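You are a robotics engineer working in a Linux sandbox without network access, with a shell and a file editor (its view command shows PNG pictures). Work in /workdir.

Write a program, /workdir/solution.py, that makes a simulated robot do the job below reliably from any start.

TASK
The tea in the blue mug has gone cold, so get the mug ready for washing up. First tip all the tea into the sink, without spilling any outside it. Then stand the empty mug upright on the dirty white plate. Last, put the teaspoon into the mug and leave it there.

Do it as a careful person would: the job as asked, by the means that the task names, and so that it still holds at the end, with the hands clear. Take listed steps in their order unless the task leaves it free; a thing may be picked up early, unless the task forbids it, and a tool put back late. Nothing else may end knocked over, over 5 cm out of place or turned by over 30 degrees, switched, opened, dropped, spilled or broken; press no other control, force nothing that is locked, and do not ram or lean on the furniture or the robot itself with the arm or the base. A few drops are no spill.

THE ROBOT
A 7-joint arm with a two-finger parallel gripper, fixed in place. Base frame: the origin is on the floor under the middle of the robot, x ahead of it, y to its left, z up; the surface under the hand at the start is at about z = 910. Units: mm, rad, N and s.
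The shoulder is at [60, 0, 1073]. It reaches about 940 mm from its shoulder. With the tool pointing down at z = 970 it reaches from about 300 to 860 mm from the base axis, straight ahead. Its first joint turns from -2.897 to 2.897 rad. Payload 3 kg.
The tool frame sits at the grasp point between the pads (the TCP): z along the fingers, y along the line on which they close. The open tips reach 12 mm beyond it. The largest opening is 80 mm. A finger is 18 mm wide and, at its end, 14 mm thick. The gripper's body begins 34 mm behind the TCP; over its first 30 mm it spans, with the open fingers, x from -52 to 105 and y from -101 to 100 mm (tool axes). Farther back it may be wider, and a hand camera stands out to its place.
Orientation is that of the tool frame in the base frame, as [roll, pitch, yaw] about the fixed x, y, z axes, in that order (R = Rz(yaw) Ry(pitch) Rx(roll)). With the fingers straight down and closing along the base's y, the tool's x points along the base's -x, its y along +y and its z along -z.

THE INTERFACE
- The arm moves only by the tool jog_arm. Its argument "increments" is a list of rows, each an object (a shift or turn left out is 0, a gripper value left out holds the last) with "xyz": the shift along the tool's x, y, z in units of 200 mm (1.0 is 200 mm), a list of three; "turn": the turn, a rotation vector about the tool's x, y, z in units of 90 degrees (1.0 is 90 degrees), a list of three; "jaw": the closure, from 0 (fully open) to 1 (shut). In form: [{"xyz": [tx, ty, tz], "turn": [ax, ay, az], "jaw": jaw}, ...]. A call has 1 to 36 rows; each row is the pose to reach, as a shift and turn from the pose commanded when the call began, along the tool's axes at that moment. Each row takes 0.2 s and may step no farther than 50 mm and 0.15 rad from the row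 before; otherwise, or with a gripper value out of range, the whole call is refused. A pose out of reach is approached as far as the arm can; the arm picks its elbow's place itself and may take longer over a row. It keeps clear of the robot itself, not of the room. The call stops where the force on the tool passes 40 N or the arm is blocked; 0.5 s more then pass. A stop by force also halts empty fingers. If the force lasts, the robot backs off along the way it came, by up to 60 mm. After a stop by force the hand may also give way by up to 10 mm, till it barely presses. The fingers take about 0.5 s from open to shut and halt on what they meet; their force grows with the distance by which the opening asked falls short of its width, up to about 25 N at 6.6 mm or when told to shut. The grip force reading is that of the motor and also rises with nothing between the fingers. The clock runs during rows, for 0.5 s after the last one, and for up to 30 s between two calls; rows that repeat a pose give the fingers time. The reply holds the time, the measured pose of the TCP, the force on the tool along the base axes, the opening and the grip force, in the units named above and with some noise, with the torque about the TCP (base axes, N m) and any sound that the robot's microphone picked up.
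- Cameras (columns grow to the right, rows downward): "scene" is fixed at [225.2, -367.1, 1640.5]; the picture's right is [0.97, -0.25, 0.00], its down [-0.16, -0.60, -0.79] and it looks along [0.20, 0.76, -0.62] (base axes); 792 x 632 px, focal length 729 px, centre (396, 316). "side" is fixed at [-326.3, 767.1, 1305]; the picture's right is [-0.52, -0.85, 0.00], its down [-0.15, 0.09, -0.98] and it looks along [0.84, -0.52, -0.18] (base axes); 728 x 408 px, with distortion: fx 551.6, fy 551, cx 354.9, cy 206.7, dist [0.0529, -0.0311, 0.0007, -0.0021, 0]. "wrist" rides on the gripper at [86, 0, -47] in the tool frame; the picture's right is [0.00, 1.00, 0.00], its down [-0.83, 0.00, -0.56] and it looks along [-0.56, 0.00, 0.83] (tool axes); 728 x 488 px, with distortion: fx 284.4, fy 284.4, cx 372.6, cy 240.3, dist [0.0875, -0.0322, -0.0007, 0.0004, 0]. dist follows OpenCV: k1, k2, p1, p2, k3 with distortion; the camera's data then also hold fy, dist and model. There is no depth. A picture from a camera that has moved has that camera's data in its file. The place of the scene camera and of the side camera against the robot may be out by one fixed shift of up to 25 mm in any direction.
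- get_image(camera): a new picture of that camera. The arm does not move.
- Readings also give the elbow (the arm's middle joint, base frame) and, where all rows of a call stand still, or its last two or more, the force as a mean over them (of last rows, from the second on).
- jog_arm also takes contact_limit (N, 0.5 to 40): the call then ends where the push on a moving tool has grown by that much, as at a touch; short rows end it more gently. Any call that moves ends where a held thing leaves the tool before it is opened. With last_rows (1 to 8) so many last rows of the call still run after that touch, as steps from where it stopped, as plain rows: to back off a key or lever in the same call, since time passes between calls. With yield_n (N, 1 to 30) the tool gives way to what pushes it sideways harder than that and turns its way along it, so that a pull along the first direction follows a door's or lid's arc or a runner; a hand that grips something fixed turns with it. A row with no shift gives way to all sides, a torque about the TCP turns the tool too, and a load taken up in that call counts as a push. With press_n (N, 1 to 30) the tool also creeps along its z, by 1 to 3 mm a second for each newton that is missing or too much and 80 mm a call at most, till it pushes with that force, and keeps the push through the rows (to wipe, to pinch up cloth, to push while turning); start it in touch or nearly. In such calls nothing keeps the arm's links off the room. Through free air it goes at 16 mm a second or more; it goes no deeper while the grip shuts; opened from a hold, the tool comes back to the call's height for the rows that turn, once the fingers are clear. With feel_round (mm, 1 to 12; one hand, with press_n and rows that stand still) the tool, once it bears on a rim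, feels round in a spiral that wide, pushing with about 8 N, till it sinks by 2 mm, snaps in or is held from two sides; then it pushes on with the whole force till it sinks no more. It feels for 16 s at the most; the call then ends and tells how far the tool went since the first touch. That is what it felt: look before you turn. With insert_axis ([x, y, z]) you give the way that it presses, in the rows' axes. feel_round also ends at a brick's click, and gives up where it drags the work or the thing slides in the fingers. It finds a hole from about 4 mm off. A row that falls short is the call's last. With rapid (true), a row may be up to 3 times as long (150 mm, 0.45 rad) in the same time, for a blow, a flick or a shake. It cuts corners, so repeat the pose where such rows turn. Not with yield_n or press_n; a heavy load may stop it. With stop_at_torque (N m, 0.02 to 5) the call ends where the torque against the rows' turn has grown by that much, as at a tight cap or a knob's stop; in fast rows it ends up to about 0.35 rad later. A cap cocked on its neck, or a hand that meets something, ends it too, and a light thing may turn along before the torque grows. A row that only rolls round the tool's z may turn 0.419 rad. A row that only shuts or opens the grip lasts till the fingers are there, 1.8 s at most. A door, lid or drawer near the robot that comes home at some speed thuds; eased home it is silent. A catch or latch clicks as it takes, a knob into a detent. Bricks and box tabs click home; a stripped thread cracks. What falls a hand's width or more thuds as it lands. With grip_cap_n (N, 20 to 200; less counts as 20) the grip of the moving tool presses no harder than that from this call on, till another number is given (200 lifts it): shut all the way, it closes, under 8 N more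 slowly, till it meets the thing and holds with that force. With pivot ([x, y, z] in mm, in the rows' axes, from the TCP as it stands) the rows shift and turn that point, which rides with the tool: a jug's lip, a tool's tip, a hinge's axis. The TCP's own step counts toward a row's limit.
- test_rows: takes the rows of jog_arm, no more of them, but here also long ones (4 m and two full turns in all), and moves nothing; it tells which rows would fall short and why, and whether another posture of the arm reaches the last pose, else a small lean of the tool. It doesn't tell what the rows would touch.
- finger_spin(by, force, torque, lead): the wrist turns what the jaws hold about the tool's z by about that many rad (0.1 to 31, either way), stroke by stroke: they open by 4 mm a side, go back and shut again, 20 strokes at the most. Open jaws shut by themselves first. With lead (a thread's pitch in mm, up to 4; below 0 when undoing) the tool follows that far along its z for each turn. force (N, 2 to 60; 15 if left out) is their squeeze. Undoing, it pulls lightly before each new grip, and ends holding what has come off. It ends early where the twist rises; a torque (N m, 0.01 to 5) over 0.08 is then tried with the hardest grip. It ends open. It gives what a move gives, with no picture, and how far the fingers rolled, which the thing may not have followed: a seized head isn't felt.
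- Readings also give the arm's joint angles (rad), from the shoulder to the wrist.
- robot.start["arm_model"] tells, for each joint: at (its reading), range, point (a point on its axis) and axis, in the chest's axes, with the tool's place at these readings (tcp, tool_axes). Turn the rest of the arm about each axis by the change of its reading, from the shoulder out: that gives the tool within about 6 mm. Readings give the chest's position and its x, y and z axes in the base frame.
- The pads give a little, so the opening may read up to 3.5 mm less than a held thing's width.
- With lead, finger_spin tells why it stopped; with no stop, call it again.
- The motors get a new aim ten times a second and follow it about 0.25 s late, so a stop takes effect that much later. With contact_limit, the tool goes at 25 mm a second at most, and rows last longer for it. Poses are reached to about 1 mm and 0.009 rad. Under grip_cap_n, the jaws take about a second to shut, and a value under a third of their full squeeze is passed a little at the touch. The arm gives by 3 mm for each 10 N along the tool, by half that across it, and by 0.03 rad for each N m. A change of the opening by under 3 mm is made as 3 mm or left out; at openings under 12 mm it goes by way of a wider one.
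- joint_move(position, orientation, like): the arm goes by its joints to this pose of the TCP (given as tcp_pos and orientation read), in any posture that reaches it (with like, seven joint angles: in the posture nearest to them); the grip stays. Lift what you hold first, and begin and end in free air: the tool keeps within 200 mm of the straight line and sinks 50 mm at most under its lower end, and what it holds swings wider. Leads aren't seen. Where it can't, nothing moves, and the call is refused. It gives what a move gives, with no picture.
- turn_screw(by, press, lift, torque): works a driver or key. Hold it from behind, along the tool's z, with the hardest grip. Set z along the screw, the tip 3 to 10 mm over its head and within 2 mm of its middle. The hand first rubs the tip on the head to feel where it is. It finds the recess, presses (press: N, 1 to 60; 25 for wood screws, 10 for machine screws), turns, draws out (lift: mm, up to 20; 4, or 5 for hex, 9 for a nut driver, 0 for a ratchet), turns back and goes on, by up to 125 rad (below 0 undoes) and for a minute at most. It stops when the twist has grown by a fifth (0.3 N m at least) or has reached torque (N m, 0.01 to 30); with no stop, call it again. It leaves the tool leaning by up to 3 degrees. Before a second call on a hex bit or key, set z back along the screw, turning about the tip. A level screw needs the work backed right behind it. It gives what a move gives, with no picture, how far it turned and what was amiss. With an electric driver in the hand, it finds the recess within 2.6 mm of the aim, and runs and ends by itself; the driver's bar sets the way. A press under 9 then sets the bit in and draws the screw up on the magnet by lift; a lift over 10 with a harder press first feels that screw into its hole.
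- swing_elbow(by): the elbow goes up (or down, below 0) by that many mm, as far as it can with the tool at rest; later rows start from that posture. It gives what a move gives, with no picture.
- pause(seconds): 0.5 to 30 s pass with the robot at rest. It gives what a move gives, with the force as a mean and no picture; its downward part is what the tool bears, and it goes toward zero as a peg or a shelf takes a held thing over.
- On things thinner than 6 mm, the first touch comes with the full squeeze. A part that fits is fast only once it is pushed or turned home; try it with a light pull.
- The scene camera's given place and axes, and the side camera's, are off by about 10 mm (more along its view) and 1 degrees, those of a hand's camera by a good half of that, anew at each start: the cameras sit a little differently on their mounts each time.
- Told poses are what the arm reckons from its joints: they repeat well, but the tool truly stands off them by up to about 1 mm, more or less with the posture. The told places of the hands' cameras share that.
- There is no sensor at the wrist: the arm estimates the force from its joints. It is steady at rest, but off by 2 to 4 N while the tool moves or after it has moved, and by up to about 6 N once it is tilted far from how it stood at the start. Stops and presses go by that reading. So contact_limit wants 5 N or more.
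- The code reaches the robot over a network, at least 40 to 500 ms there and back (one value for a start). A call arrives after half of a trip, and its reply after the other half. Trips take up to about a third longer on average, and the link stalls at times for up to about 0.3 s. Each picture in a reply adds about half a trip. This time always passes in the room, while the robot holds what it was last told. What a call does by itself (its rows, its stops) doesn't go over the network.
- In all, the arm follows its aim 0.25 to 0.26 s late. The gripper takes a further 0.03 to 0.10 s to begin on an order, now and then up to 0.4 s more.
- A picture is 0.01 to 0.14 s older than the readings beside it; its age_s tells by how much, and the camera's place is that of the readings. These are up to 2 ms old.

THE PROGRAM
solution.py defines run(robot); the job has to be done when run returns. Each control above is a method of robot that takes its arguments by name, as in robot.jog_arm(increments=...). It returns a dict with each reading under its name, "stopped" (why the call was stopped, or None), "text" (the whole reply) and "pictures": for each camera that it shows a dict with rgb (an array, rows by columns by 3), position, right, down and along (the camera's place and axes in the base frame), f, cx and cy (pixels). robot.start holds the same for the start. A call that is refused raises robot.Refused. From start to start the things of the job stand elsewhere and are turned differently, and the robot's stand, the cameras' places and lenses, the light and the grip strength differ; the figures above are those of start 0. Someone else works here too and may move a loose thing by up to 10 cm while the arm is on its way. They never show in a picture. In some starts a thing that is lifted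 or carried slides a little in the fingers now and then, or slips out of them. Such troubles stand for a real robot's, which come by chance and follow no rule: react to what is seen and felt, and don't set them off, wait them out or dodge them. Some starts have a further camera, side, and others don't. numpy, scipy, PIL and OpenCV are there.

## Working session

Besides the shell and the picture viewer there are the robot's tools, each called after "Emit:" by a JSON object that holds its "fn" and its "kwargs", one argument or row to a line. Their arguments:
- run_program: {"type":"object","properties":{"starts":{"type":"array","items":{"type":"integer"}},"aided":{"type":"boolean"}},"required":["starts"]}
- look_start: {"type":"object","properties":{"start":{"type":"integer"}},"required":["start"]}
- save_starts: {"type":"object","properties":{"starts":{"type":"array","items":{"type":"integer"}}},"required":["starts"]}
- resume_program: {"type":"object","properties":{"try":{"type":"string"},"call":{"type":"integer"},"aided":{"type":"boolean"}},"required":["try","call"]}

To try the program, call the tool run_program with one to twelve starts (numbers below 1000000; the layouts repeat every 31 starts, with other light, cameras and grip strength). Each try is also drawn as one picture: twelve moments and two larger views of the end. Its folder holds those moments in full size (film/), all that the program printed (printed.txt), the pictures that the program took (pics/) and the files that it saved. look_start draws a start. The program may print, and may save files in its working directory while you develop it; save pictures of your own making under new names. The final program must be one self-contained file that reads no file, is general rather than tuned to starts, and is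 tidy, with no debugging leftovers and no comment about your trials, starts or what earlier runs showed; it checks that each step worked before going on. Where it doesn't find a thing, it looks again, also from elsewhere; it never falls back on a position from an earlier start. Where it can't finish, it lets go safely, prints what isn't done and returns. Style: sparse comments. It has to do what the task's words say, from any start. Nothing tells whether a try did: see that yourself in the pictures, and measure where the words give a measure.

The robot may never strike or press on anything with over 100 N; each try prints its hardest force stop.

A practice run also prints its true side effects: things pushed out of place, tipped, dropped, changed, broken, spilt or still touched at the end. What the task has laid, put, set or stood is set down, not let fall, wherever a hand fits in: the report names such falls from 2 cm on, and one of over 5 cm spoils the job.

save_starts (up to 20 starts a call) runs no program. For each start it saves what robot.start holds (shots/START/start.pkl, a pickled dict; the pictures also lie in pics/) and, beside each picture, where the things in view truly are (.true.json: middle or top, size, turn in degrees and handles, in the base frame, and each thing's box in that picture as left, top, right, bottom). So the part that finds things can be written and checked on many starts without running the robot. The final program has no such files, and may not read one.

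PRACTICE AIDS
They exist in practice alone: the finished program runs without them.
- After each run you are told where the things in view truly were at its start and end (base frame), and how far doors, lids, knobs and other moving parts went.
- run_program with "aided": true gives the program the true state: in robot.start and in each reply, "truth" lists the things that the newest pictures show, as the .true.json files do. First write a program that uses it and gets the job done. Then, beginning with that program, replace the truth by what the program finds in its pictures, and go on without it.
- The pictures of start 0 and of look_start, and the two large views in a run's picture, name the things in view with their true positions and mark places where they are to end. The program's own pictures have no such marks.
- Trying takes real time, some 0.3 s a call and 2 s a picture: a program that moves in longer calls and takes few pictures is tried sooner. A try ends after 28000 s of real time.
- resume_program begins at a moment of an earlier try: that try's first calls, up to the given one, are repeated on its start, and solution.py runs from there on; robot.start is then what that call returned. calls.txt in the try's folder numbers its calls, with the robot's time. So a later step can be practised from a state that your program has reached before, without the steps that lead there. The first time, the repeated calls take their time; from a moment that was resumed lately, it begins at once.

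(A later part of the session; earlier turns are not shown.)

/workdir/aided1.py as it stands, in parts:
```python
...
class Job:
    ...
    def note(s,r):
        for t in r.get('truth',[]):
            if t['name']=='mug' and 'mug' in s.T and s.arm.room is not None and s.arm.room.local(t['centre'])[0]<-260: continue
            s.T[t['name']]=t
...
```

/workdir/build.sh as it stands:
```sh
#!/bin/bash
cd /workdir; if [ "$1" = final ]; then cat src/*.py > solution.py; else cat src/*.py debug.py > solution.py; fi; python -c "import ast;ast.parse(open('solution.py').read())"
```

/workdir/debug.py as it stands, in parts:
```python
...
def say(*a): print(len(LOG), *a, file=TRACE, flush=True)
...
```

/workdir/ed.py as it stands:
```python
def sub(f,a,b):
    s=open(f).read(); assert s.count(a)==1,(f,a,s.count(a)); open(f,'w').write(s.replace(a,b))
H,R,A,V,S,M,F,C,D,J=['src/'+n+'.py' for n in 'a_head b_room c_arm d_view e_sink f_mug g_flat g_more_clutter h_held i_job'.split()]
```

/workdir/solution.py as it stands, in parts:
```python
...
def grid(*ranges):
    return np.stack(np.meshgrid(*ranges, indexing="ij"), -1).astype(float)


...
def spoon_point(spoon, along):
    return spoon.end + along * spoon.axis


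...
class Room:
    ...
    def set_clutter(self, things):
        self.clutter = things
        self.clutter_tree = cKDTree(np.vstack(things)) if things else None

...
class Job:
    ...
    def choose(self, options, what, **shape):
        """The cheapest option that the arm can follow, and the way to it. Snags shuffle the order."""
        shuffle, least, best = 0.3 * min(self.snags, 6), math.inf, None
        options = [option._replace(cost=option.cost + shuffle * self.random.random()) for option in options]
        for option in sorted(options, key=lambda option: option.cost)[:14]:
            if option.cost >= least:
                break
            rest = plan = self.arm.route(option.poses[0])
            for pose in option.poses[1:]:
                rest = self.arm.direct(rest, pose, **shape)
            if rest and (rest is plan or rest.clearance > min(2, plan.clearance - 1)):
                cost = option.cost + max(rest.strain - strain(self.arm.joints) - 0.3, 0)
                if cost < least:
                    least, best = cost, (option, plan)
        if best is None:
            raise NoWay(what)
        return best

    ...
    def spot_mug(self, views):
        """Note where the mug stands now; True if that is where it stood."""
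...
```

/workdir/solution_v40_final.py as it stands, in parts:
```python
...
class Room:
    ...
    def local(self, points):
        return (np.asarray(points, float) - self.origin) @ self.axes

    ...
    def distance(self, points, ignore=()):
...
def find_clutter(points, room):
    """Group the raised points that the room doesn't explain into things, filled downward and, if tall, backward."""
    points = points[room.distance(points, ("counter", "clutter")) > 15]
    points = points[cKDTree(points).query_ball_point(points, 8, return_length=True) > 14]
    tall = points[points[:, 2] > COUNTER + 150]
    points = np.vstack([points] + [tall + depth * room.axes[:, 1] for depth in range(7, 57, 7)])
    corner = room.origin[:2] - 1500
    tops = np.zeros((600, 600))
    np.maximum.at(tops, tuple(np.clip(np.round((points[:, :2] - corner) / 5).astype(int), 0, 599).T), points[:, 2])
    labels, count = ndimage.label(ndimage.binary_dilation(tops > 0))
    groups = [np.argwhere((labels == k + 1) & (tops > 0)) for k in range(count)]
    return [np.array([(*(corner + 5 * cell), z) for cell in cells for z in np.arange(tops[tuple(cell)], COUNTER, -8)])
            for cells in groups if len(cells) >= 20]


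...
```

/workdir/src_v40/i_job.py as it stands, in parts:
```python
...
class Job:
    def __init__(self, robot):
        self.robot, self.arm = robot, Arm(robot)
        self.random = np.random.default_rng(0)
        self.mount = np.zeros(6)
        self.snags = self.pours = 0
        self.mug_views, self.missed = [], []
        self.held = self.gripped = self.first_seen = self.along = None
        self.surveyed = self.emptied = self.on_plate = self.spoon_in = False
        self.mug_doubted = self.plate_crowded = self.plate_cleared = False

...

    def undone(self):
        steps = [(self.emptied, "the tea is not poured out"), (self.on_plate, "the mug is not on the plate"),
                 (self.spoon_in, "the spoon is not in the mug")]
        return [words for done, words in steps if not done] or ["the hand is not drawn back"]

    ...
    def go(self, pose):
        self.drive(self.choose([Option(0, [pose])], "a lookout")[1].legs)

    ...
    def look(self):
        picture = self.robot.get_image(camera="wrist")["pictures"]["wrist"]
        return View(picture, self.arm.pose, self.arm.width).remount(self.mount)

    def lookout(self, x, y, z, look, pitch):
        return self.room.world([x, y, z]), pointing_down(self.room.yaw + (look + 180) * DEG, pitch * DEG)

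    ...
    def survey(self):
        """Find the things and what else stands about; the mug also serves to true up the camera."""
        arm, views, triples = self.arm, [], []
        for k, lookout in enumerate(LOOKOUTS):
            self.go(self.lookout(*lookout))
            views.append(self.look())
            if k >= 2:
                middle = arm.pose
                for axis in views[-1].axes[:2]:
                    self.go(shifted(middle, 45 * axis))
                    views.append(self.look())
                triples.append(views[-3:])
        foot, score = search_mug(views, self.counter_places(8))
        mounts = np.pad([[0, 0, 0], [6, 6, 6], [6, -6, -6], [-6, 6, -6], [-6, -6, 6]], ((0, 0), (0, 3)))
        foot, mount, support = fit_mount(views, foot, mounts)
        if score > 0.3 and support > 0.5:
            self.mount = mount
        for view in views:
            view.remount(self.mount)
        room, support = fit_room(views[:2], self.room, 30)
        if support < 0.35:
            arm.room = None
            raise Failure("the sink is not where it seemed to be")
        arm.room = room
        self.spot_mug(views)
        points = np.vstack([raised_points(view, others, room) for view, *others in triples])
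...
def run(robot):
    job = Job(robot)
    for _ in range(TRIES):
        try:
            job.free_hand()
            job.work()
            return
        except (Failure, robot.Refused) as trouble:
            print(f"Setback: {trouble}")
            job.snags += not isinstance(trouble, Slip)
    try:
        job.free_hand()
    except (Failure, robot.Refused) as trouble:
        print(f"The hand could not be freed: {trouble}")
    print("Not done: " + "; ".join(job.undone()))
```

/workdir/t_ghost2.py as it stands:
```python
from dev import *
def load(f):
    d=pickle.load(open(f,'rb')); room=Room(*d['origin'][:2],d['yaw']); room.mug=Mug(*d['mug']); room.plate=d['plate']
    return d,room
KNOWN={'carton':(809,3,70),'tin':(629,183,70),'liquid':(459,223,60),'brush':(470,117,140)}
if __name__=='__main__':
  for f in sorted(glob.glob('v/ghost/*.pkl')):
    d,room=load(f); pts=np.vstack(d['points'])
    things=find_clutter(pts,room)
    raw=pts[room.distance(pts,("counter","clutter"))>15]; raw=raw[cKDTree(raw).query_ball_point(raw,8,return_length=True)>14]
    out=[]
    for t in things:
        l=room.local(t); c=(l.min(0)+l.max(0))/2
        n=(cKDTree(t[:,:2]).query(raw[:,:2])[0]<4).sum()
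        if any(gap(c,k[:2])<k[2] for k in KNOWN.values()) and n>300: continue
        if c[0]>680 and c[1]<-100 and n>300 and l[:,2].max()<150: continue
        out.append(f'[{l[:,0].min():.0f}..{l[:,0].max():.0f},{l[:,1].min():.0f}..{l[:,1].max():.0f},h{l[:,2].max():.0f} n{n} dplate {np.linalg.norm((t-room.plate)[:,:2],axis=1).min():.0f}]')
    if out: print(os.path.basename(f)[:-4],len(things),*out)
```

```bash
cd /workdir && cat > t_ghost4.py <<'EOF'
from t_ghost2 import *
res=[]
for f in sorted(glob.glob('v/ghost/*.pkl')):
    d,room=load(f); p=np.vstack(d['points'])
    raw=p[room.distance(p,("counter","clutter"))>15]; raw=raw[cKDTree(raw).query_ball_point(raw,8,return_length=True)>14]
    n=cKDTree(raw).query_ball_point(raw,40,return_length=True)
    drop=raw[n<=60]; keep=raw[n>60]
    if len(drop):
        l=room.local(drop); lab=np.round(l/40)
        out=[]
        for u in np.unique(lab,axis=0):
            q=(lab==u).all(1)
            higher=keep[keep[:,2]>drop[q][:,2].max()-8]
            dd=cKDTree(higher[:,:2]).query(drop[q][:,:2])[0].max() if len(higher) else 999
            if l[q][:,2].max()>25 and dd>8: out.append(f'{l[q].mean(0).round()} n{q.sum()} d{dd:.0f}')
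        if out: print(os.path.basename(f)[:-4],*out)
EOF
python t_ghost4.py
```

```text
024_start100 [883. 273. 119.] n15 d222
024_start101 [ 479. -205.   23.] n19 d315
024_start103 [524. 271.  42.] n14 d52 [806.  89.  24.] n20 d79 [877. 280.  64.] n5 d217
024_start104 [516. 284.  82.] n3 d64
024_start106 [ 385. -209.   24.] n5 d298 [ 522. -263.   40.] n36 d253
024_start107 [518. 264.  48.] n20 d37
024_start108 [517. 259. 112.] n3 d35 [525. 273.  42.] n15 d52
024_start111 [518. 283.  80.] n1 d60
031_start102 [523. 278.  53.] n12 d53 [831. 121.  24.] n6 d105
031_start109 [489.  53. 267.] n15 d999
031_start112 [528. 292.  37.] n2 d56
031_start114 [325.  -2.  28.] n6 d101 [360. 290. 226.] n13 d110
031_start115 [ 539. -118.   36.] n6 d230 [ 546. -118.   37.] n49 d228
031_start117 [ 321. -245.  138.] n2 d466 [ 320. -245.  142.] n14 d468
031_start118 [450. 276. 154.] n2 d25
031_start120 [520. 253.  57.] n4 d34 [519. 252.  62.] n1 d30 [514. 270.  99.] n3 d47 [514. 269. 103.] n8 d48
031_start121 [373.  25.  36.] n14 d83
032_start122 [337. 278.  34.] n6 d94 [ 404. -210.   34.] n17 d310 [ 413. -146.   24.] n12 d237 [527. 283.  42.] n12 d29 [803. 288.  24.] n12 d162
032_start124 [524. 264.  42.] n16 d46
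032_start125 [ 334. -136.   23.] n12 d230
032_start126 [539. 289.  29.] n5 d72 [518. 283.  79.] n6 d60 [541. 288.  32.] n1 d70
032_start127 [ 363. -125.   26.] n2 d132
032_start128 [523. 278.  46.] n23 d59
032_start129 [355. 290.  25.] n13 d90 [576.   7.  22.] n16 d127
032_start130 [ 766. -161.   30.] n15 d9 [859. 168.  43.] n1 d149
032_start132 [452. 285. 156.] n12 d44
036_start134 [298. 159. 124.] n4 d134 [303. 160. 126.] n19 d129
036_start136 [520. 267.  43.] n1 d38
036_start138 [523. 275.  41.] n13 d55
036_start140 [525. 278.  41.] n10 d53
036_start141 [ 336. -277.  123.] n24 d486
036_start144 [ 391. -204.   23.] n2 d293
036_start145 [ 469. -251.   51.] n22 d305 [ 535. -241.   39.] n3 d239
037_start146 [ 815. -138.   24.] n2 d47
037_start149 [ 485. -267.   38.] n18 d274 [527. 278.  41.] n1 d53
037_start151 [517. 281.  93.] n16 d20
037_start153 [456. 285. 154.] n19 d44
037_start154 [368. 287. 189.] n14 d99
037_start156 [ 303. -246.  133.] n12 d467
037_start157 [520. 258.  55.] n9 d40 [518. 259.  62.] n1 d37 [522. 261.  58.] n4 d41 [521. 261.  62.] n4 d40 [773. -84.  23.] n27 d8
038_start158 [523. 262.  48.] n10 d37
038_start160 [529. 285.  40.] n12 d64 [518. 288.  93.] n16 d65 [575.   5.  23.] n22 d126 [588.  64. 124.] n19 d66
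038_start162 [326. 286.  25.] n2 d111
038_start163 [374.  19.  34.] n6 d80 [376.  22.  34.] n9 d78
038_start164 [522. 268.  48.] n10 d51 [515. 280. 103.] n11 d61
038_start166 [518. 287.  90.] n1 d61 [876. 260. 110.] n1 d208 [877. 261. 110.] n3 d211
038_start167 [ 828. -115.   26.] n15 d45
038_start168 [ 523. -261.   34.] n2 d259 [ 522. -259.   37.] n15 d260 [512. 266. 102.] n2 d40
042_start159 [345. 242.  49.] n17 d76 [767. -86.  24.] n44 d12
042_start170 [336. 274.  34.] n15 d96 [340. 272.  36.] n1 d87 [ 539. -249.   38.] n14 d235 [521. 284.  46.] n10 d59 [511. 273.  98.] n7 d45 [511. 272. 102.] n6 d44 [ 542. -250.   36.] n11 d233 [ 674. -166.  137.] n14 d176 [ 674. -163.  140.] n1 d172
042_start171 [522. 268.  46.] n12 d51
042_start172 [525. 271.  46.] n7 d52 [ 766. -179.   27.] n14 d10
042_start173 [524. 272.  51.] n17 d23 [517. 263.  95.] n5 d12
042_start174 [524. 265.  46.] n14 d46
042_start175 [288. -71. 193.] n8 d319 [533. 288.  30.] n15 d67 [517. 281.  91.] n4 d64 [513. 268. 116.] n4 d48
042_start176 [454. 282. 156.] n8 d40 [ 470. -248.   39.] n19 d305
042_start178 [526. 278.  46.] n15 d49 [519. 287.  89.] n11 d62 [816. -96.  26.] n3 d49
044_start182 [ 420. -226.   28.] n1 d130 [ 424. -229.   25.] n34 d129
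044_start183 [514. 289.  86.] n2 d64
044_start184 [ 402. -209.   31.] n14 d305
044_start185 [319. 287.  26.] n1 d113 [520. 276.  47.] n14 d51
044_start186 [523. 269.  48.] n2 d42 [516. 269.  97.] n5 d51 [516. 267. 101.] n3 d49
044_start187 [530. 288.  38.] n3 d69
044_start189 [455. 284. 155.] n24 d46 [460. 287. 155.] n1 d44 [515. 275.  99.] n1 d48 [881. 290.  23.] n12 d231
044_start191 [515. 259. 108.] n1 d39 [516. 260. 108.] n1 d40 [577.   9.  22.] n25 d114
044_start192 [517. 282.  87.] n5 d62
045_start193 [520. 267.  51.] n18 d37 [513. 267.  96.] n9 d45 [ 694. -203.   36.] n32 d131
045_start194 [ 427. -276.  114.] n35 d378
045_start195 [ 767. -197.   31.] n45 d9
045_start197 [330. 282.  30.] n18 d106 [518. 259.  45.] n3 d35 [519. 262.  50.] n22 d43
045_start198 [ 643. -244.  156.] n6 d243
045_start199 [394.  31.  23.] n10 d65 [516. 285.  90.] n28 d61
045_start220 [ 440. -191.   24.] n8 d51
045_start221 [528. 283.  35.] n5 d60 [511. 280.  98.] n3 d56 [512. 281. 103.] n11 d61
045_start222 [528. 284.  37.] n5 d56 [517. 286.  90.] n10 d64
045_start223 [512. 283.  98.] n3 d60 [511. 281. 104.] n2 d59 [ 580. -162.  221.] n1 d392 [ 583. -163.  222.] n25 d396
045_start224 [531. 289.  48.] n9 d66
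```

```bash
cd /workdir && cat > p.py <<'EOF'
from ed import *
sub(C,'''    points = points[cKDTree(points).query_ball_point(points, 8, return_length=True) > 14]
''','''    for reach, least in ((8, 14), (40, 60)):
        points = points[cKDTree(points).query_ball_point(points, reach, return_length=True) > least]
''')
sub(J,'''        self.snags = self.pours = 0
''','''        self.snags = self.blocks = self.pours = 0
''')
sub(J,'''    def undone(self):
''','''    def note(self, trouble):
        """Count a setback. Where ways seem blocked again and again, the room is surveyed anew."""
        self.snags += not isinstance(trouble, Slip)
        self.blocks += isinstance(trouble, NoWay)
        if self.blocks == 3:
            self.blocks, self.surveyed = 0, False

    def undone(self):
''')
sub(J,'''            job.snags += not isinstance(trouble, Slip)
''','''            job.note(trouble)
''')
sub(J,'''            self.go(self.lookout(*lookout))
            views.append(self.look())
            if k >= 2:
''','''            self.go(self.lookout(*(lookout + bool(self.snags) * self.random.uniform(-1, 1, 5) * [20, 15, 10, 12, 3])))
            views.append(self.look())
            if k >= 2:
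''')
sub(J,'''        if score > 0.3 and support > 0.5:
            self.mount = mount
''','''        if score > 0.3 and support > 0.5 and not self.mount.any():
            self.mount = mount
''')
EOF
python p.py; grep -n "def survey" -A42 src/i_job.py; grep -n "def fit_room" -A28 src/e_sink.py; grep -n "def find_plate" -A30 src/g_flat.py
```

```text
236:    def survey(self):
237-        """Find the things and what else stands about; the mug also serves to true up the camera."""
238-        arm, views, triples = self.arm, [], []
239-        for k, lookout in enumerate(LOOKOUTS):
240-            self.go(self.lookout(*(lookout + bool(self.snags) * self.random.uniform(-1, 1, 5) * [20, 15, 10, 12, 3])))
241-            views.append(self.look())
242-            if k >= 2:
243-                middle = arm.pose
244-                for axis in views[-1].axes[:2]:
245-                    self.go(shifted(middle, 45 * axis))
246-                    views.append(self.look())
247-                triples.append(views[-3:])
248-        foot, score = search_mug(views, self.counter_places(8))
249-        mounts = np.pad([[0, 0, 0], [6, 6, 6], [6, -6, -6], [-6, 6, -6], [-6, -6, 6]], ((0, 0), (0, 3)))
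250-        foot, mount, support = fit_mount(views, foot, mounts)
251-        if score > 0.3 and support > 0.5 and not self.mount.any():
252-            self.mount = mount
253-        for view in views:
254-            view.remount(self.mount)
255-        room, support = fit_room(views[:2], self.room, 30)
256-        if support < 0.35:
257-            arm.room = None
258-            raise Failure("the sink is not where it seemed to be")
259-        arm.room = room
260-        self.spot_mug(views)
261-        points = np.vstack([raised_points(view, others, room) for view, *others in triples])
262-        room.set_clutter(find_clutter(points[points[:, 2] > COUNTER + 45], room))
263-        self.spot_plate(views)
264-        if room.mug is None or room.plate is None:
265-            room.set_clutter([])
266-            raise Failure("mug or plate is not found")
267-        room.set_clutter(find_clutter(points, room))
268-        room.spoon = self.sight_spoon(views[:3] + views[5:6], 0.3)[0].spoon
269-        self.surveyed = True
270-
271-    def search(self):
272-        views = self.overview()
273-        self.room.mug = self.room.plate = None
274-        self.spot_mug(views)
275-        self.spot_plate(views)
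276-        if self.room.mug is None or self.room.plate is None:
277-            raise Failure("no upright mug is found" if self.room.mug is None else "the plate is not found")
278-
57:def fit_room(views, room, reach=40):
58-    """Refine the kitchen's place; also gives the share of the sink's outline that shows as an edge."""
59-    cell, corner = 2.0, np.array([-600, -420])
60-    points = room.world(grid(np.arange(-600, 1000, cell), np.arange(-420, 400, cell), [2])[:, :, 0])
61-    maps = np.zeros((2,) + points.shape[:2], np.float32)
62-    for view in views:
63-        strength, direction = counter_edges(view, points, cell)
64-        maps += [strength * np.cos(direction) ** 8, strength * np.sin(direction) ** 8]
65-    maps = ndimage.gaussian_filter(maps / len(views), (0, 1.5, 1.5))
66-    lines = kitchen_lines(10)
67-
68-    def found(x, y, yaw):
69-        cells = (lines[:, :2] @ turned([0, 0, yaw])[:2, :2].T + np.stack([x, y], -1)[..., None, :] - corner) / cell
70-        i, j = np.moveaxis(np.clip(np.round(cells).astype(int), 0, np.array(maps.shape[1:]) - 1), -1, 0)
71-        return maps[lines[:, 2].astype(int), i, j]
72-
73-    x, y = np.moveaxis(grid(*[np.arange(-reach, reach + 1, cell)] * 2), -1, 0)
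74-    yaws = np.arange(-1, 1.01, 0.08) * reach * 0.1 * DEG
75-    scores = np.array([found(x, y, yaw) @ lines[:, 3] for yaw in yaws])
76-    k, i, j = np.unravel_index(scores.argmax(), scores.shape)
77-    sink = (np.abs(lines[:, 0]) <= FLANGE[2]) & (lines[:, 1] > FRONT_EDGE) & (lines[:, 1] < BACK_WALL)
78-    support = np.mean(found(x[i, j], y[i, j], yaws[k])[sink] > 0.2 / len(views))
79-    return Room(*room.world([x[i, j], y[i, j], 0])[:2], room.yaw + yaws[k]), support
66:def find_plate(views, room, near=None):
67-    """The plate's middle and how well its rim shows. It is a plain ring; a red smear counts for it."""
68-    plan = Floorplan(views, room, PLATE_HEIGHT - 1, 0.015, near)
69-    rim, tangents, _ = plate_outline(np.zeros(3))
70-    scores = plan.match(rim, tangents) - 0.25 * plan.correlate(np.abs(plan.edges), 0.7 * rim)
71-    scores = scores * (1 + 0.3 * ndimage.maximum_filter(plan.red, 25)) * room.on_counter(plan.places, 50)
72-    fits = [(*fit_plate(views, plan.places[cell]), scores[cell]) for cell in plan.peaks(scores, 3, 15)]
73-    return max(fits, key=lambda fit: fit[1] + fit[2], default=(None, 0))[:2]
74-
75-
76-def spoon_outline(end, axis, face=UP, margin=0.0):
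77-    """Both sides of a spoon whose hollow looks toward face; the first half of the points is the handle's."""
78-    along = np.r_[np.linspace(2, 90, 20), 117.5 - 22.5 * np.cos(np.linspace(0.15, 3.0, 20))]
79-    side = np.cross(face, axis)
80-
81-    def edge(at):
82-        half, level = (np.interp(at, SPOON_SHAPE[:, 0], SPOON_SHAPE[:, k]) for k in (1, 2))
83-        middle = end + np.outer(at, axis) + np.outer(level, face)
84-        return np.stack([middle + np.outer(sign * (half + margin), side) for sign in (-1, 1)], 1).reshape(-1, 3)
85-
86-    tangents = edge(along + 1) - edge(along - 1)
87-    return edge(along), tangents / np.linalg.norm(tangents, axis=1, keepdims=True), np.ones(80, bool)
88-
89-
90-def find_spoons(views, room, near=None):
91-    """Places where a spoon may lie, the likeliest first, each with its score."""
92-    plan = Floorplan(views, room, 8, 0.08, near)
93-    x, y = np.moveaxis(room.local(plan.places)[..., :2], -1, 0)
94-    telling = plan.seen & room.on_counter(plan.places, 6) & (np.abs(np.maximum(x - FLANGE[2], FLANGE[1] - y) + 2) > 8)
95-    coloured = ndimage.binary_opening(np.maximum(plan.blue, plan.red) > 0.5, iterations=3)
96-    telling &= ~ndimage.binary_dilation(coloured, iterations=2)
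```

```bash
cd /workdir && cat > p.py <<'EOF'
from ed import *
sub(J,'''support > 0.5 and not self.mount.any():''','''support > 0.5 and not self.emptied:''')
sub(J,'''        arm.room = room
        self.spot_mug(views)
        points''','''        room.mug, room.plate = arm.room.mug, arm.room.plate
        arm.room = room
        self.spot_mug(views)
        points''')
EOF
python p.py; ./build.sh; cat >> solution.py <<'EOF'

_survey = Job.survey
def survey(self):
    _survey(self)
    if not hasattr(self, 'ghosted'):
        self.ghosted = True
        r = self.room
        on_spoon = int(self.robot.start['tcp_pos'][1] > 0)
        at = spoon_point(r.spoon, 70) if on_spoon else r.plate
        span = np.arange(-45, 46, 5) if on_spoon else np.arange(-10, 11, 5)
        r.set_clutter(r.clutter + [(at + grid(span, span, np.arange(0, 120 if on_spoon else 220, 8))).reshape(-1, 3)])
        say('GHOST', on_spoon)
Job.survey = survey
EOF
awk 'length>120' src/*.py
```

```text
(no output)
```

Emit:
{"fn": "run_program", "kwargs": {
  "starts": [223,195]
}}

```text
start 223: the program ran to its end; ended at 367 s after 146 calls; force stops 0; side effects: none; picture: runs/046_start223/film.png
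truly, at the start (base frame, mm): mug middle [162.0, -416.0, 957.0], turned -128.0 degrees; sink bowl middle [708.0, -257.0, 752.0], turned -135.0 degrees; side plate middle [227.0, -618.0, 920.0], turned -119.0 degrees; teaspoon middle [430.0, -519.0, 917.0], turned 129.0 degrees; lid middle [139.0, -831.0, 1111.0], turned -130.0 degrees; steel milk jug middle [1.0, -665.0, 965.0], turned 125.0 degrees; long life milk carton middle [139.0, -831.0, 1011.0], turned -130.0 degrees
truly, at the end (base frame, mm): mug middle [230.0, -638.0, 964.0], turned -86.0 degrees; sink bowl middle [708.0, -257.0, 752.0], turned -135.0 degrees; side plate middle [227.0, -618.0, 920.0], turned -119.0 degrees; teaspoon middle [246.0, -625.0, 985.0], turned 164.0 degrees; lid middle [139.0, -831.0, 1111.0], turned -130.0 degrees; lid middle [393.0, -831.0, 1017.0], turned -135.0 degrees; long life milk carton middle [139.0, -831.0, 1011.0], turned -130.0 degrees; dish brush middle [460.0, -672.0, 930.0], turned 45.0 degrees; tea tin middle [393.0, -831.0, 966.0], turned -135.0 degrees; steel milk jug middle [1.0, -665.0, 965.0], turned 125.0 degrees; washing-up liquid middle [542.0, -739.0, 1022.0], turned -125.0 degrees; soap pump middle [630.0, -594.0, 1037.0], slid to -0.0 (shut 0.0, open 13.0)
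truly, parts that move: tap spout turns from 0 (shut) to 60 (open) degrees: 0 at the start, 0 to 0 on the way, 0 at the end; soap pump slides from 0 (shut) to 13 (open) mm: -0 at the start, -0 to -0 on the way, -0 at the end; tap lever turns from 0 (shut) to 40 (open) degrees: 0 at the start, 0 to 0 on the way, 0 at the end
Setback: no clear way to the plate
Setback: no clear way to the plate
Setback: no clear way to the plate

start 195: the program ran to its end; ended at 1097 s after 415 calls; force stops 0; side effects: none; picture: runs/046_start195/film.png
truly, at the start (base frame, mm): mug middle [221.0, 300.0, 957.0], turned 10.0 degrees; sink bowl middle [186.0, 708.0, 752.0], turned -45.0 degrees; side plate middle [401.0, 180.0, 920.0], turned 150.0 degrees; teaspoon middle [575.0, 310.0, 917.0], turned -5.0 degrees
truly, at the end (base frame, mm): mug middle [421.0, 182.0, 964.0], turned -3.0 degrees; sink bowl middle [186.0, 708.0, 752.0], turned -45.0 degrees; side plate middle [401.0, 180.0, 920.0], turned 150.0 degrees; teaspoon middle [575.0, 310.0, 917.0], turned -5.0 degrees; steel milk jug middle [567.0, -27.0, 965.0], turned -145.0 degrees; lid middle [761.0, 139.0, 1111.0], turned -40.0 degrees; long life milk carton middle [761.0, 139.0, 1011.0], turned -40.0 degrees
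truly, parts that move: tap spout turns from 0 (shut) to 60 (open) degrees: 0 at the start, 0 to 0 on the way, 0 at the end; soap pump slides from 0 (shut) to 13 (open) mm: -0 at the start, -0 to -0 on the way, -0 at the end; tap lever turns from 0 (shut) to 40 (open) degrees: 0 at the start, 0 to 0 on the way, 0 at the end
Setback: the spoon is not found
Setback: the spoon is not found
Setback: the spoon is not found
Setback: the spoon is not found
Setback: no clear way to the spoon
Setback: the spoon is not found
Setback: the spoon is not found
Setback: the spoon is not found
Setback: the spoon is not found
Setback: the spoon is not found
Setback: the spoon is not found
Setback: the spoon is not found
Setback: the spoon is not found
Setback: the spoon is not found
Setback: the spoon is not found
Setback: the spoon is not found
Setback: the spoon is not found
Setback: the spoon is not found
Setback: the spoon is not found
Setback: the spoon is not found
Setback: the spoon is not found
Setback: the spoon is not found
Setback: the spoon is not found
Setback: the spoon is not found
Setback: the spoon is not found
Setback: the spoon is not found
Setback: the spoon is not found
Setback: the spoon is not found
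Setback: the spoon is not found
Setback: the spoon is not found
Not done: the spoon is not in the mug
```

```bash
cd /workdir && tail -n 13 solution.py > ghost_inject.py && cat > p.py <<'EOF'
from ed import *
sub(J,'''        self.snags = self.blocks = self.pours = 0
''','''        self.snags, self.pours = [], 0
''')
sub(J,'''        """Count a setback. Where ways seem blocked again and again, the room is surveyed anew."""
        self.snags += not isinstance(trouble, Slip)
        self.blocks += isinstance(trouble, NoWay)
        if self.blocks == 3:
            self.blocks, self.surveyed = 0, False
''','''        """Keep count of the snags; where the same one keeps coming back, the room is surveyed anew."""
        if not isinstance(trouble, Slip):
            self.snags.append(str(trouble))
            self.surveyed &= self.snags.count(str(trouble)) % 3 > 0
''')
sub(J,'0.3 * min(self.snags, 6)','0.3 * min(len(self.snags), 6)')
EOF
python p.py; grep -n "snags" src/*.py debug.py; ./build.sh; cat ghost_inject.py; cat ghost_inject.py >> solution.py
```

```text
src/i_job.py:46:        self.snags, self.pours = [], 0
src/i_job.py:80:        """Keep count of the snags; where the same one keeps coming back, the room is surveyed anew."""
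src/i_job.py:82:            self.snags.append(str(trouble))
src/i_job.py:83:            self.surveyed &= self.snags.count(str(trouble)) % 3 > 0
src/i_job.py:99:        shuffle, least, best = 0.3 * min(len(self.snags), 6), math.inf, None
src/i_job.py:239:            self.go(self.lookout(*(lookout + bool(self.snags) * self.random.uniform(-1, 1, 5) * [20, 15, 10, 12, 3])))

_survey = Job.survey
def survey(self):
    _survey(self)
    if not hasattr(self, 'ghosted'):
        self.ghosted = True
        r = self.room
        on_spoon = int(self.robot.start['tcp_pos'][1] > 0)
        at = spoon_point(r.spoon, 70) if on_spoon else r.plate
        span = np.arange(-45, 46, 5) if on_spoon else np.arange(-10, 11, 5)
        r.set_clutter(r.clutter + [(at + grid(span, span, np.arange(0, 120 if on_spoon else 220, 8))).reshape(-1, 3)])
        say('GHOST', on_spoon)
Job.survey = survey
```

Emit:
{"fn": "run_program", "kwargs": {
  "starts": [195,197]
}}

```text
start 195: the program ran to its end; ended at 344 s after 145 calls; force stops 0; side effects: none; picture: runs/047_start195/film.png
truly, at the start (base frame, mm): mug middle [221.0, 300.0, 957.0], turned 10.0 degrees; sink bowl middle [186.0, 708.0, 752.0], turned -45.0 degrees; side plate middle [401.0, 180.0, 920.0], turned 150.0 degrees; teaspoon middle [575.0, 310.0, 917.0], turned -5.0 degrees
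truly, at the end (base frame, mm): mug middle [388.0, 192.0, 964.0], turned 130.0 degrees; sink bowl middle [186.0, 708.0, 752.0], turned -45.0 degrees; side plate middle [401.0, 180.0, 920.0], turned 149.0 degrees; teaspoon middle [398.0, 196.0, 985.0], turned -98.0 degrees; steel milk jug middle [567.0, -27.0, 965.0], turned -145.0 degrees; lid middle [761.0, 139.0, 1111.0], turned -40.0 degrees
truly, parts that move: tap spout turns from 0 (shut) to 60 (open) degrees: 0 at the start, 0 to 0 on the way, 0 at the end; soap pump slides from 0 (shut) to 13 (open) mm: -0 at the start, -0 to -0 on the way, -0 at the end; tap lever turns from 0 (shut) to 40 (open) degrees: 0 at the start, 0 to 0 on the way, 0 at the end
Setback: the spoon is not found
Setback: the spoon is not found
Setback: the spoon is not found

start 197: the program ran to its end; ended at 360 s after 146 calls; force stops 0; side effects: none; picture: runs/047_start197/film.png
truly, at the start (base frame, mm): mug middle [298.0, 323.0, 957.0], turned 148.0 degrees; sink bowl middle [222.0, 673.0, 752.0], turned -45.0 degrees; side plate middle [444.0, 187.0, 920.0], turned 130.0 degrees; teaspoon middle [482.0, 390.0, 917.0], turned -26.0 degrees
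truly, at the end (base frame, mm): mug middle [464.0, 187.0, 964.0], turned -2.0 degrees; sink bowl middle [222.0, 673.0, 752.0], turned -45.0 degrees; side plate middle [444.0, 187.0, 920.0], turned 130.0 degrees; teaspoon middle [441.0, 205.0, 985.0], turned -77.0 degrees; steel milk jug middle [606.0, -59.0, 965.0], turned -145.0 degrees; lid middle [796.0, 103.0, 1111.0], turned -40.0 degrees; dish brush middle [636.0, 424.0, 930.0], turned 135.0 degrees
truly, parts that move: tap spout turns from 0 (shut) to 60 (open) degrees: 0 at the start, 0 to 0 on the way, 0 at the end; soap pump slides from 0 (shut) to 13 (open) mm: -0 at the start, -0 to -0 on the way, -0 at the end; tap lever turns from 0 (shut) to 40 (open) degrees: 0 at the start, 0 to 0 on the way, 0 at the end
Setback: the spoon is not found
Setback: the spoon is not found
Setback: the spoon is not found
```

```bash
cd /workdir && ./build.sh final && cp -r src src_v41 && cp solution.py solution_v41_final.py && grep -c "print(" solution.py; grep -n "GHOST\|ghost\|pickle\|truth\|TRACE" solution.py; awk 'length>120' solution.py; tail -20 solution.py
```

```text
3
        if strain(self.arm.joints) > 0.6:
            self.rise_to(260)
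            self.arm.unwind()


def run(robot):
    job = Job(robot)
    for _ in range(TRIES):
        try:
            job.free_hand()
            job.work()
            return
        except (Failure, robot.Refused) as trouble:
            print(f"Setback: {trouble}")
            job.note(trouble)
    try:
        job.free_hand()
    except (Failure, robot.Refused) as trouble:
        print(f"The hand could not be freed: {trouble}")
    print("Not done: " + "; ".join(job.undone()))
```

Emit:
{"fn": "run_program", "kwargs": {
  "starts": [225,226,227,228,229,230,231,232,233,234,235,236]
}}

```text
start 225: the program ran to its end; ended at 228 s after 97 calls; force stops 0; side effects: none; picture: runs/048_start225/film.png
truly, at the start (base frame, mm): mug middle [403.0, 212.0, 957.0], turned 179.0 degrees; sink bowl middle [293.0, 673.0, 752.0], turned -45.0 degrees; side plate middle [633.0, 167.0, 920.0], turned 45.0 degrees; teaspoon middle [612.0, 429.0, 917.0], turned -54.0 degrees; lid middle [867.0, 103.0, 1111.0], turned -40.0 degrees
truly, at the end (base frame, mm): mug middle [650.0, 167.0, 964.0], turned 7.0 degrees; sink bowl middle [293.0, 673.0, 752.0], turned -45.0 degrees; side plate middle [633.0, 167.0, 920.0], turned 45.0 degrees; teaspoon middle [643.0, 178.0, 984.0], turned -121.0 degrees; lid middle [867.0, 103.0, 1111.0], turned -40.0 degrees; steel milk jug middle [747.0, -31.0, 965.0], turned -145.0 degrees; long life milk carton middle [867.0, 103.0, 1011.0], turned -40.0 degrees; lid middle [867.0, 358.0, 1017.0], turned -45.0 degrees; dish brush middle [707.0, 424.0, 930.0], turned 135.0 degrees; tea tin middle [867.0, 358.0, 966.0], turned -45.0 degrees; washing-up liquid middle [775.0, 506.0, 1022.0], turned -35.0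 degrees
truly, parts that move: tap spout turns from 0 (shut) to 60 (open) degrees: 0 at the start, 0 to 0 on the way, 0 at the end; soap pump slides from 0 (shut) to 13 (open) mm: -0 at the start, -0 to -0 on the way, -0 at the end; tap lever turns from 0 (shut) to 40 (open) degrees: 0 at the start, 0 to 0 on the way, 0 at the end

start 226: the program ran to its end; ended at 247 s after 120 calls; force stops 0; side effects: none; picture: runs/048_start226/film.png
truly, at the start (base frame, mm): mug middle [221.0, 300.0, 957.0], turned 10.0 degrees; sink bowl middle [187.0, 708.0, 752.0], turned -45.0 degrees; side plate middle [401.0, 180.0, 920.0], turned 149.0 degrees; teaspoon middle [575.0, 310.0, 917.0], turned -5.0 degrees
truly, at the end (base frame, mm): mug middle [388.0, 193.0, 964.0], turned 130.0 degrees; sink bowl middle [187.0, 708.0, 752.0], turned -45.0 degrees; side plate middle [401.0, 180.0, 920.0], turned 149.0 degrees; teaspoon middle [400.0, 197.0, 985.0], turned -90.0 degrees; steel milk jug middle [567.0, -27.0, 965.0], turned -145.0 degrees; lid middle [761.0, 138.0, 1111.0], turned -40.0 degrees; long life milk carton middle [761.0, 138.0, 1011.0], turned -40.0 degrees
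truly, parts that move: tap spout turns from 0 (shut) to 60 (open) degrees: 0 at the start, 0 to 0 on the way, 0 at the end; soap pump slides from 0 (shut) to 13 (open) mm: -0 at the start, -0 to -0 on the way, -0 at the end; tap lever turns from 0 (shut) to 40 (open) degrees: 0 at the start, 0 to 0 on the way, 0 at the end
Setback: the mug slid in the fingers
Setback: the mug slid in the fingers

start 227: the program ran to its end; ended at 312 s after 119 calls; force stops 0; side effects: none; picture: runs/048_start227/film.png
truly, at the start (base frame, mm): mug middle [384.0, 394.0, 957.0], turned -163.0 degrees; sink bowl middle [222.0, 673.0, 752.0], turned -45.0 degrees; side plate middle [613.0, 173.0, 920.0], turned 38.0 degrees; teaspoon middle [442.0, 289.0, 917.0], turned 30.0 degrees
truly, at the end (base frame, mm): mug middle [629.0, 184.0, 964.0], turned 22.0 degrees; sink bowl middle [222.0, 673.0, 752.0], turned -45.0 degrees; side plate middle [613.0, 173.0, 920.0], turned 38.0 degrees; teaspoon middle [614.0, 195.0, 986.0], turned -84.0 degrees; lid middle [796.0, 103.0, 1111.0], turned -40.0 degrees; long life milk carton middle [796.0, 103.0, 1011.0], turned -40.0 degrees; steel milk jug middle [690.0, -45.0, 965.0], turned -145.0 degrees; lid middle [796.0, 358.0, 1017.0], turned -45.0 degrees; dish brush middle [636.0, 424.0, 930.0], turned 135.0 degrees; tea tin middle [796.0, 358.0, 966.0], turned -45.0 degrees; washing-up liquid middle [704.0, 506.0, 1022.0], turned -35.0 degrees
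truly, parts that move: tap spout turns from 0 (shut) to 60 (open) degrees: 0 at the start, 0 to 0 on the way, 0 at the end; soap pump slides from 0 (shut) to 13 (open) mm: -0 at the start, -0 to -0 on the way, -0 at the end; tap lever turns from 0 (shut) to 40 (open) degrees: 0 at the start, 0 to 0 on the way, 0 at the end; left service counter cupboard door turns from 0 (shut) to 94 (open) degrees: 0 at the start, 0 to 0 on the way, 0 at the end
Setback: the mug slid in the fingers
Setback: the spoon left the fingers

start 228: the program ran to its end; ended at 210 s after 83 calls; force stops 0; side effects: none; picture: runs/048_start228/film.png
truly, at the start (base frame, mm): mug middle [298.0, 323.0, 957.0], turned 148.0 degrees; sink bowl middle [222.0, 673.0, 752.0], turned -45.0 degrees; side plate middle [444.0, 187.0, 920.0], turned 130.0 degrees; teaspoon middle [482.0, 390.0, 917.0], turned -26.0 degrees; soap pump middle [559.0, 595.0, 1037.0], slid to -0.0 (shut 0.0, open 13.0)
truly, at the end (base frame, mm): mug middle [465.0, 187.0, 964.0], turned -3.0 degrees; sink bowl middle [222.0, 673.0, 752.0], turned -45.0 degrees; side plate middle [444.0, 187.0, 920.0], turned 130.0 degrees; teaspoon middle [447.0, 206.0, 985.0], turned -91.0 degrees; steel milk jug middle [606.0, -59.0, 965.0], turned -145.0 degrees; lid middle [796.0, 103.0, 1111.0], turned -40.0 degrees; dish brush middle [636.0, 424.0, 930.0], turned 135.0 degrees; long life milk carton middle [796.0, 103.0, 1011.0], turned -40.0 degrees
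truly, parts that move: soap pump slides from 0 (shut) to 13 (open) mm: -0 at the start, -0 to -0 on the way, -0 at the end; tap spout turns from 0 (shut) to 60 (open) degrees: 0 at the start, 0 to 0 on the way, 0 at the end; tap lever turns from 0 (shut) to 40 (open) degrees: 0 at the start, 0 to 0 on the way, 0 at the end

start 229: the program ran to its end; ended at 299 s after 116 calls; force stops 0; side effects: none; picture: runs/048_start229/film.png
truly, at the start (base frame, mm): mug middle [293.0, 297.0, 957.0], turned 132.0 degrees; sink bowl middle [187.0, 708.0, 752.0], turned -45.0 degrees; side plate middle [566.0, 247.0, 920.0], turned -148.0 degrees; teaspoon middle [472.0, 596.0, 917.0], turned -140.0 degrees; lid middle [761.0, 138.0, 1111.0], turned -40.0 degrees
truly, at the end (base frame, mm): mug middle [558.0, 264.0, 964.0], turned 112.0 degrees; sink bowl middle [187.0, 708.0, 752.0], turned -45.0 degrees; side plate middle [566.0, 247.0, 920.0], turned -148.0 degrees; teaspoon middle [561.0, 267.0, 986.0], turned -75.0 degrees; lid middle [761.0, 138.0, 1111.0], turned -40.0 degrees; steel milk jug middle [592.0, -2.0, 965.0], turned -145.0 degrees; long life milk carton middle [761.0, 138.0, 1011.0], turned -40.0 degrees; lid middle [761.0, 393.0, 1017.0], turned -45.0 degrees; dish brush middle [601.0, 459.0, 930.0], turned 135.0 degrees; tea tin middle [761.0, 393.0, 966.0], turned -45.0 degrees; washing-up liquid middle [669.0, 542.0, 1022.0], turned -35.0 degrees; soap pump middle [524.0, 630.0, 1037.0], slid to -0.0 (shut 0.0, open 13.0)
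truly, parts that move: tap spout turns from 0 (shut) to 60 (open) degrees: 0 at the start, 0 to 0 on the way, 0 at the end; soap pump slides from 0 (shut) to 13 (open) mm: -0 at the start, -0 to -0 on the way, -0 at the end; tap lever turns from 0 (shut) to 40 (open) degrees: 0 at the start, 0 to 0 on the way, 0 at the end
Setback: the arm fell short

start 230: the program ran to its end; ended at 217 s after 90 calls; force stops 0; side effects: none; picture: runs/048_start230/film.png
truly, at the start (base frame, mm): mug middle [278.0, 259.0, 957.0], turned -15.0 degrees; sink bowl middle [222.0, 673.0, 752.0], turned -45.0 degrees; side plate middle [504.0, 162.0, 920.0], turned 71.0 degrees; teaspoon middle [552.0, 378.0, 917.0], turned 124.0 degrees; lid middle [796.0, 103.0, 1111.0], turned -40.0 degrees; long life milk carton middle [796.0, 103.0, 1011.0], turned -40.0 degrees; steel milk jug middle [697.0, 32.0, 965.0], turned -145.0 degrees; lid middle [796.0, 358.0, 1017.0], turned -45.0 degrees
truly, at the end (base frame, mm): mug middle [521.0, 155.0, 964.0], turned -25.0 degrees; sink bowl middle [222.0, 673.0, 752.0], turned -45.0 degrees; side plate middle [504.0, 162.0, 920.0], turned 71.0 degrees; teaspoon middle [521.0, 154.0, 985.0], turned 151.0 degrees; lid middle [796.0, 103.0, 1111.0], turned -40.0 degrees; steel milk jug middle [697.0, 32.0, 965.0], turned -145.0 degrees; long life milk carton middle [796.0, 103.0, 1011.0], turned -40.0 degrees; lid middle [796.0, 358.0, 1017.0], turned -45.0 degrees; dish brush middle [636.0, 424.0, 930.0], turned 135.0 degrees; tea tin middle [796.0, 358.0, 966.0], turned -45.0 degrees
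truly, parts that move: tap spout turns from 0 (shut) to 60 (open) degrees: 0 at the start, 0 to 0 on the way, 0 at the end; soap pump slides from 0 (shut) to 13 (open) mm: -0 at the start, -0 to -0 on the way, -0 at the end; tap lever turns from 0 (shut) to 40 (open) degrees: 0 at the start, 0 to 0 on the way, 0 at the end

start 231: the program ran to its end; ended at 279 s after 106 calls; force stops 0; side effects: none; picture: runs/048_start231/film.png
truly, at the start (base frame, mm): mug middle [596.0, 398.0, 957.0], turned 117.0 degrees; sink bowl middle [328.0, 637.0, 752.0], turned -45.0 degrees; side plate middle [499.0, 165.0, 920.0], turned -42.0 degrees; teaspoon middle [432.0, 337.0, 917.0], turned 19.0 degrees; tap spout middle [438.0, 747.0, 1182.0], turned to 0.0 degrees (shut 0.0, open 60.0); soap pump middle [665.0, 559.0, 1037.0], slid to -0.0 (shut 0.0, open 13.0)
truly, at the end (base frame, mm): mug middle [514.0, 174.0, 964.0], turned 26.0 degrees; sink bowl middle [328.0, 637.0, 752.0], turned -45.0 degrees; side plate middle [499.0, 165.0, 920.0], turned -41.0 degrees; teaspoon middle [501.0, 185.0, 985.0], turned -107.0 degrees; steel milk jug middle [740.0, -66.0, 965.0], turned -145.0 degrees; dish brush middle [742.0, 389.0, 930.0], turned 135.0 degrees
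truly, parts that move: tap spout turns from 0 (shut) to 60 (open) degrees: 0 at the start, 0 to 0 on the way, 0 at the end; soap pump slides from 0 (shut) to 13 (open) mm: -0 at the start, -0 to -0 on the way, -0 at the end; tap lever turns from 0 (shut) to 40 (open) degrees: 0 at the start, 0 to 0 on the way, 0 at the end
Setback: the spoon left the fingers

start 232: the program ran to its end; ended at 242 s after 90 calls; force stops 0; side effects: none; picture: runs/048_start232/film.png
truly, at the start (base frame, mm): mug middle [320.0, 351.0, 957.0], turned 145.0 degrees; sink bowl middle [257.0, 779.0, 752.0], turned -45.0 degrees; side plate middle [561.0, 257.0, 920.0], turned -83.0 degrees; teaspoon middle [483.0, 496.0, 917.0], turned 42.0 degrees; steel milk jug middle [724.0, 130.0, 965.0], turned -145.0 degrees; lid middle [832.0, 209.0, 1111.0], turned -40.0 degrees
truly, at the end (base frame, mm): mug middle [581.0, 266.0, 964.0], turned 26.0 degrees; sink bowl middle [257.0, 779.0, 752.0], turned -45.0 degrees; side plate middle [561.0, 257.0, 920.0], turned -83.0 degrees; teaspoon middle [571.0, 275.0, 985.0], turned -106.0 degrees; lid middle [832.0, 209.0, 1111.0], turned -40.0 degrees; steel milk jug middle [724.0, 130.0, 965.0], turned -145.0 degrees; long life milk carton middle [832.0, 209.0, 1011.0], turned -40.0 degrees; dish brush middle [672.0, 530.0, 930.0], turned 135.0 degrees; lid middle [832.0, 464.0, 1017.0], turned -45.0 degrees; tea tin middle [832.0, 464.0, 966.0], turned -45.0 degrees
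truly, parts that move: tap spout turns from 0 (shut) to 60 (open) degrees: 0 at the start, 0 to 0 on the way, 0 at the end; soap pump slides from 0 (shut) to 13 (open) mm: -0 at the start, -0 to -0 on the way, -0 at the end; tap lever turns from 0 (shut) to 40 (open) degrees: 0 at the start, 0 to 0 on the way, 0 at the end

start 233: the program ran to its end; ended at 202 s after 83 calls; force stops 0; side effects: none; picture: runs/048_start233/film.png
truly, at the start (base frame, mm): mug middle [344.0, 348.0, 957.0], turned -140.0 degrees; sink bowl middle [257.0, 708.0, 752.0], turned -45.0 degrees; side plate middle [483.0, 224.0, 920.0], turned 120.0 degrees; teaspoon middle [518.0, 471.0, 917.0], turned 97.0 degrees; lid middle [832.0, 138.0, 1111.0], turned -40.0 degrees; steel milk jug middle [716.0, -1.0, 965.0], turned -145.0 degrees; long life milk carton middle [832.0, 138.0, 1011.0], turned -40.0 degrees
truly, at the end (base frame, mm): mug middle [499.0, 219.0, 964.0], turned -11.0 degrees; sink bowl middle [257.0, 708.0, 752.0], turned -45.0 degrees; side plate middle [483.0, 224.0, 920.0], turned 120.0 degrees; teaspoon middle [495.0, 211.0, 985.0], turned 134.0 degrees; lid middle [832.0, 138.0, 1111.0], turned -40.0 degrees; steel milk jug middle [716.0, -1.0, 965.0], turned -145.0 degrees; long life milk carton middle [832.0, 138.0, 1011.0], turned -40.0 degrees; dish brush middle [672.0, 459.0, 930.0], turned 135.0 degrees
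truly, parts that move: tap spout turns from 0 (shut) to 60 (open) degrees: 0 at the start, 0 to 0 on the way, 0 at the end; soap pump slides from 0 (shut) to 13 (open) mm: -0 at the start, -0 to -0 on the way, -0 at the end; tap lever turns from 0 (shut) to 40 (open) degrees: 0 at the start, 0 to 0 on the way, 0 at the end

start 234: the program ran to its end; ended at 203 s after 82 calls; force stops 0; side effects: none; picture: runs/048_start234/film.png
truly, at the start (base frame, mm): mug middle [352.0, 290.0, 957.0], turned 141.0 degrees; sink bowl middle [328.0, 708.0, 752.0], turned -45.0 degrees; side plate middle [654.0, 193.0, 920.0], turned -50.0 degrees; teaspoon middle [506.0, 372.0, 917.0], turned 174.0 degrees
truly, at the end (base frame, mm): mug middle [670.0, 205.0, 964.0], turned 27.0 degrees; sink bowl middle [328.0, 708.0, 752.0], turned -45.0 degrees; side plate middle [654.0, 193.0, 920.0], turned -50.0 degrees; teaspoon middle [667.0, 184.0, 985.0], turned 136.0 degrees; steel milk jug middle [723.0, -12.0, 965.0], turned -145.0 degrees; lid middle [902.0, 139.0, 1111.0], turned -40.0 degrees; long life milk carton middle [902.0, 139.0, 1011.0], turned -40.0 degrees; lid middle [902.0, 393.0, 1017.0], turned -45.0 degrees; tea tin middle [902.0, 393.0, 966.0], turned -45.0 degrees; dish brush middle [742.0, 460.0, 930.0], turned 135.0 degrees
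truly, parts that move: tap spout turns from 0 (shut) to 60 (open) degrees: 0 at the start, 0 to 0 on the way, 0 at the end; soap pump slides from 0 (shut) to 13 (open) mm: -0 at the start, -0 to -0 on the way, -0 at the end; tap lever turns from 0 (shut) to 40 (open) degrees: 0 at the start, 0 to 0 on the way, 0 at the end; left service counter cupboard door turns from 0 (shut) to 94 (open) degrees: 0 at the start, 0 to 0 on the way, 0 at the end

start 235: the program ran to its end; ended at 202 s after 85 calls; force stops 0; side effects: none; picture: runs/048_start235/film.png
truly, at the start (base frame, mm): mug middle [413.0, 340.0, 957.0], turned -117.0 degrees; sink bowl middle [257.0, 708.0, 752.0], turned -45.0 degrees; side plate middle [573.0, 203.0, 920.0], turned 8.0 degrees; teaspoon middle [508.0, 483.0, 917.0], turned 133.0 degrees
truly, at the end (base frame, mm): mug middle [591.0, 207.0, 964.0], turned 15.0 degrees; sink bowl middle [257.0, 708.0, 752.0], turned -45.0 degrees; side plate middle [573.0, 203.0, 920.0], turned 8.0 degrees; teaspoon middle [570.0, 218.0, 985.0], turned -72.0 degrees; lid middle [832.0, 139.0, 1111.0], turned -40.0 degrees; steel milk jug middle [724.0, 60.0, 965.0], turned -145.0 degrees; long life milk carton middle [832.0, 139.0, 1011.0], turned -40.0 degrees; dish brush middle [672.0, 460.0, 930.0], turned 135.0 degrees; lid middle [832.0, 393.0, 1017.0], turned -45.0 degrees; tea tin middle [832.0, 393.0, 966.0], turned -45.0 degrees
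truly, parts that move: tap spout turns from 0 (shut) to 60 (open) degrees: 0 at the start, 0 to 0 on the way, 0 at the end; soap pump slides from 0 (shut) to 13 (open) mm: -0 at the start, -0 to -0 on the way, -0 at the end; tap lever turns from 0 (shut) to 40 (open) degrees: 0 at the start, 0 to 0 on the way, 0 at the end

start 236: the program ran to its end; ended at 223 s after 85 calls; force stops 0; side effects: none; picture: runs/048_start236/film.png
truly, at the start (base frame, mm): mug middle [451.0, 480.0, 957.0], turned -142.0 degrees; sink bowl middle [257.0, 708.0, 752.0], turned -45.0 degrees; side plate middle [544.0, 144.0, 920.0], turned 56.0 degrees; teaspoon middle [467.0, 313.0, 917.0], turned 60.0 degrees; tap spout middle [367.0, 818.0, 1182.0], turned to 0.0 degrees (shut 0.0, open 60.0); soap pump middle [594.0, 630.0, 1037.0], slid to -0.0 (shut 0.0, open 13.0)
truly, at the end (base frame, mm): mug middle [559.0, 154.0, 964.0], turned 25.0 degrees; sink bowl middle [257.0, 708.0, 752.0], turned -45.0 degrees; side plate middle [544.0, 144.0, 920.0], turned 57.0 degrees; teaspoon middle [543.0, 166.0, 986.0], turned -90.0 degrees; steel milk jug middle [634.0, -31.0, 965.0], turned -145.0 degrees; lid middle [832.0, 139.0, 1111.0], turned -40.0 degrees; long life milk carton middle [832.0, 139.0, 1011.0], turned -40.0 degrees; lid middle [832.0, 393.0, 1017.0], turned -45.0 degrees; dish brush middle [672.0, 460.0, 930.0], turned 135.0 degrees
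truly, parts that move: tap spout turns from 0 (shut) to 60 (open) degrees: 0 at the start, 0 to 0 on the way, 0 at the end; soap pump slides from 0 (shut) to 13 (open) mm: -0 at the start, -0 to -0 on the way, -0 at the end; tap lever turns from 0 (shut) to 40 (open) degrees: 0 at the start, 0 to 0 on the way, 0 at the end; left service counter cupboard door turns from 0 (shut) to 94 (open) degrees: 0 at the start, 0 to 0 on the way, 0 at the end
```

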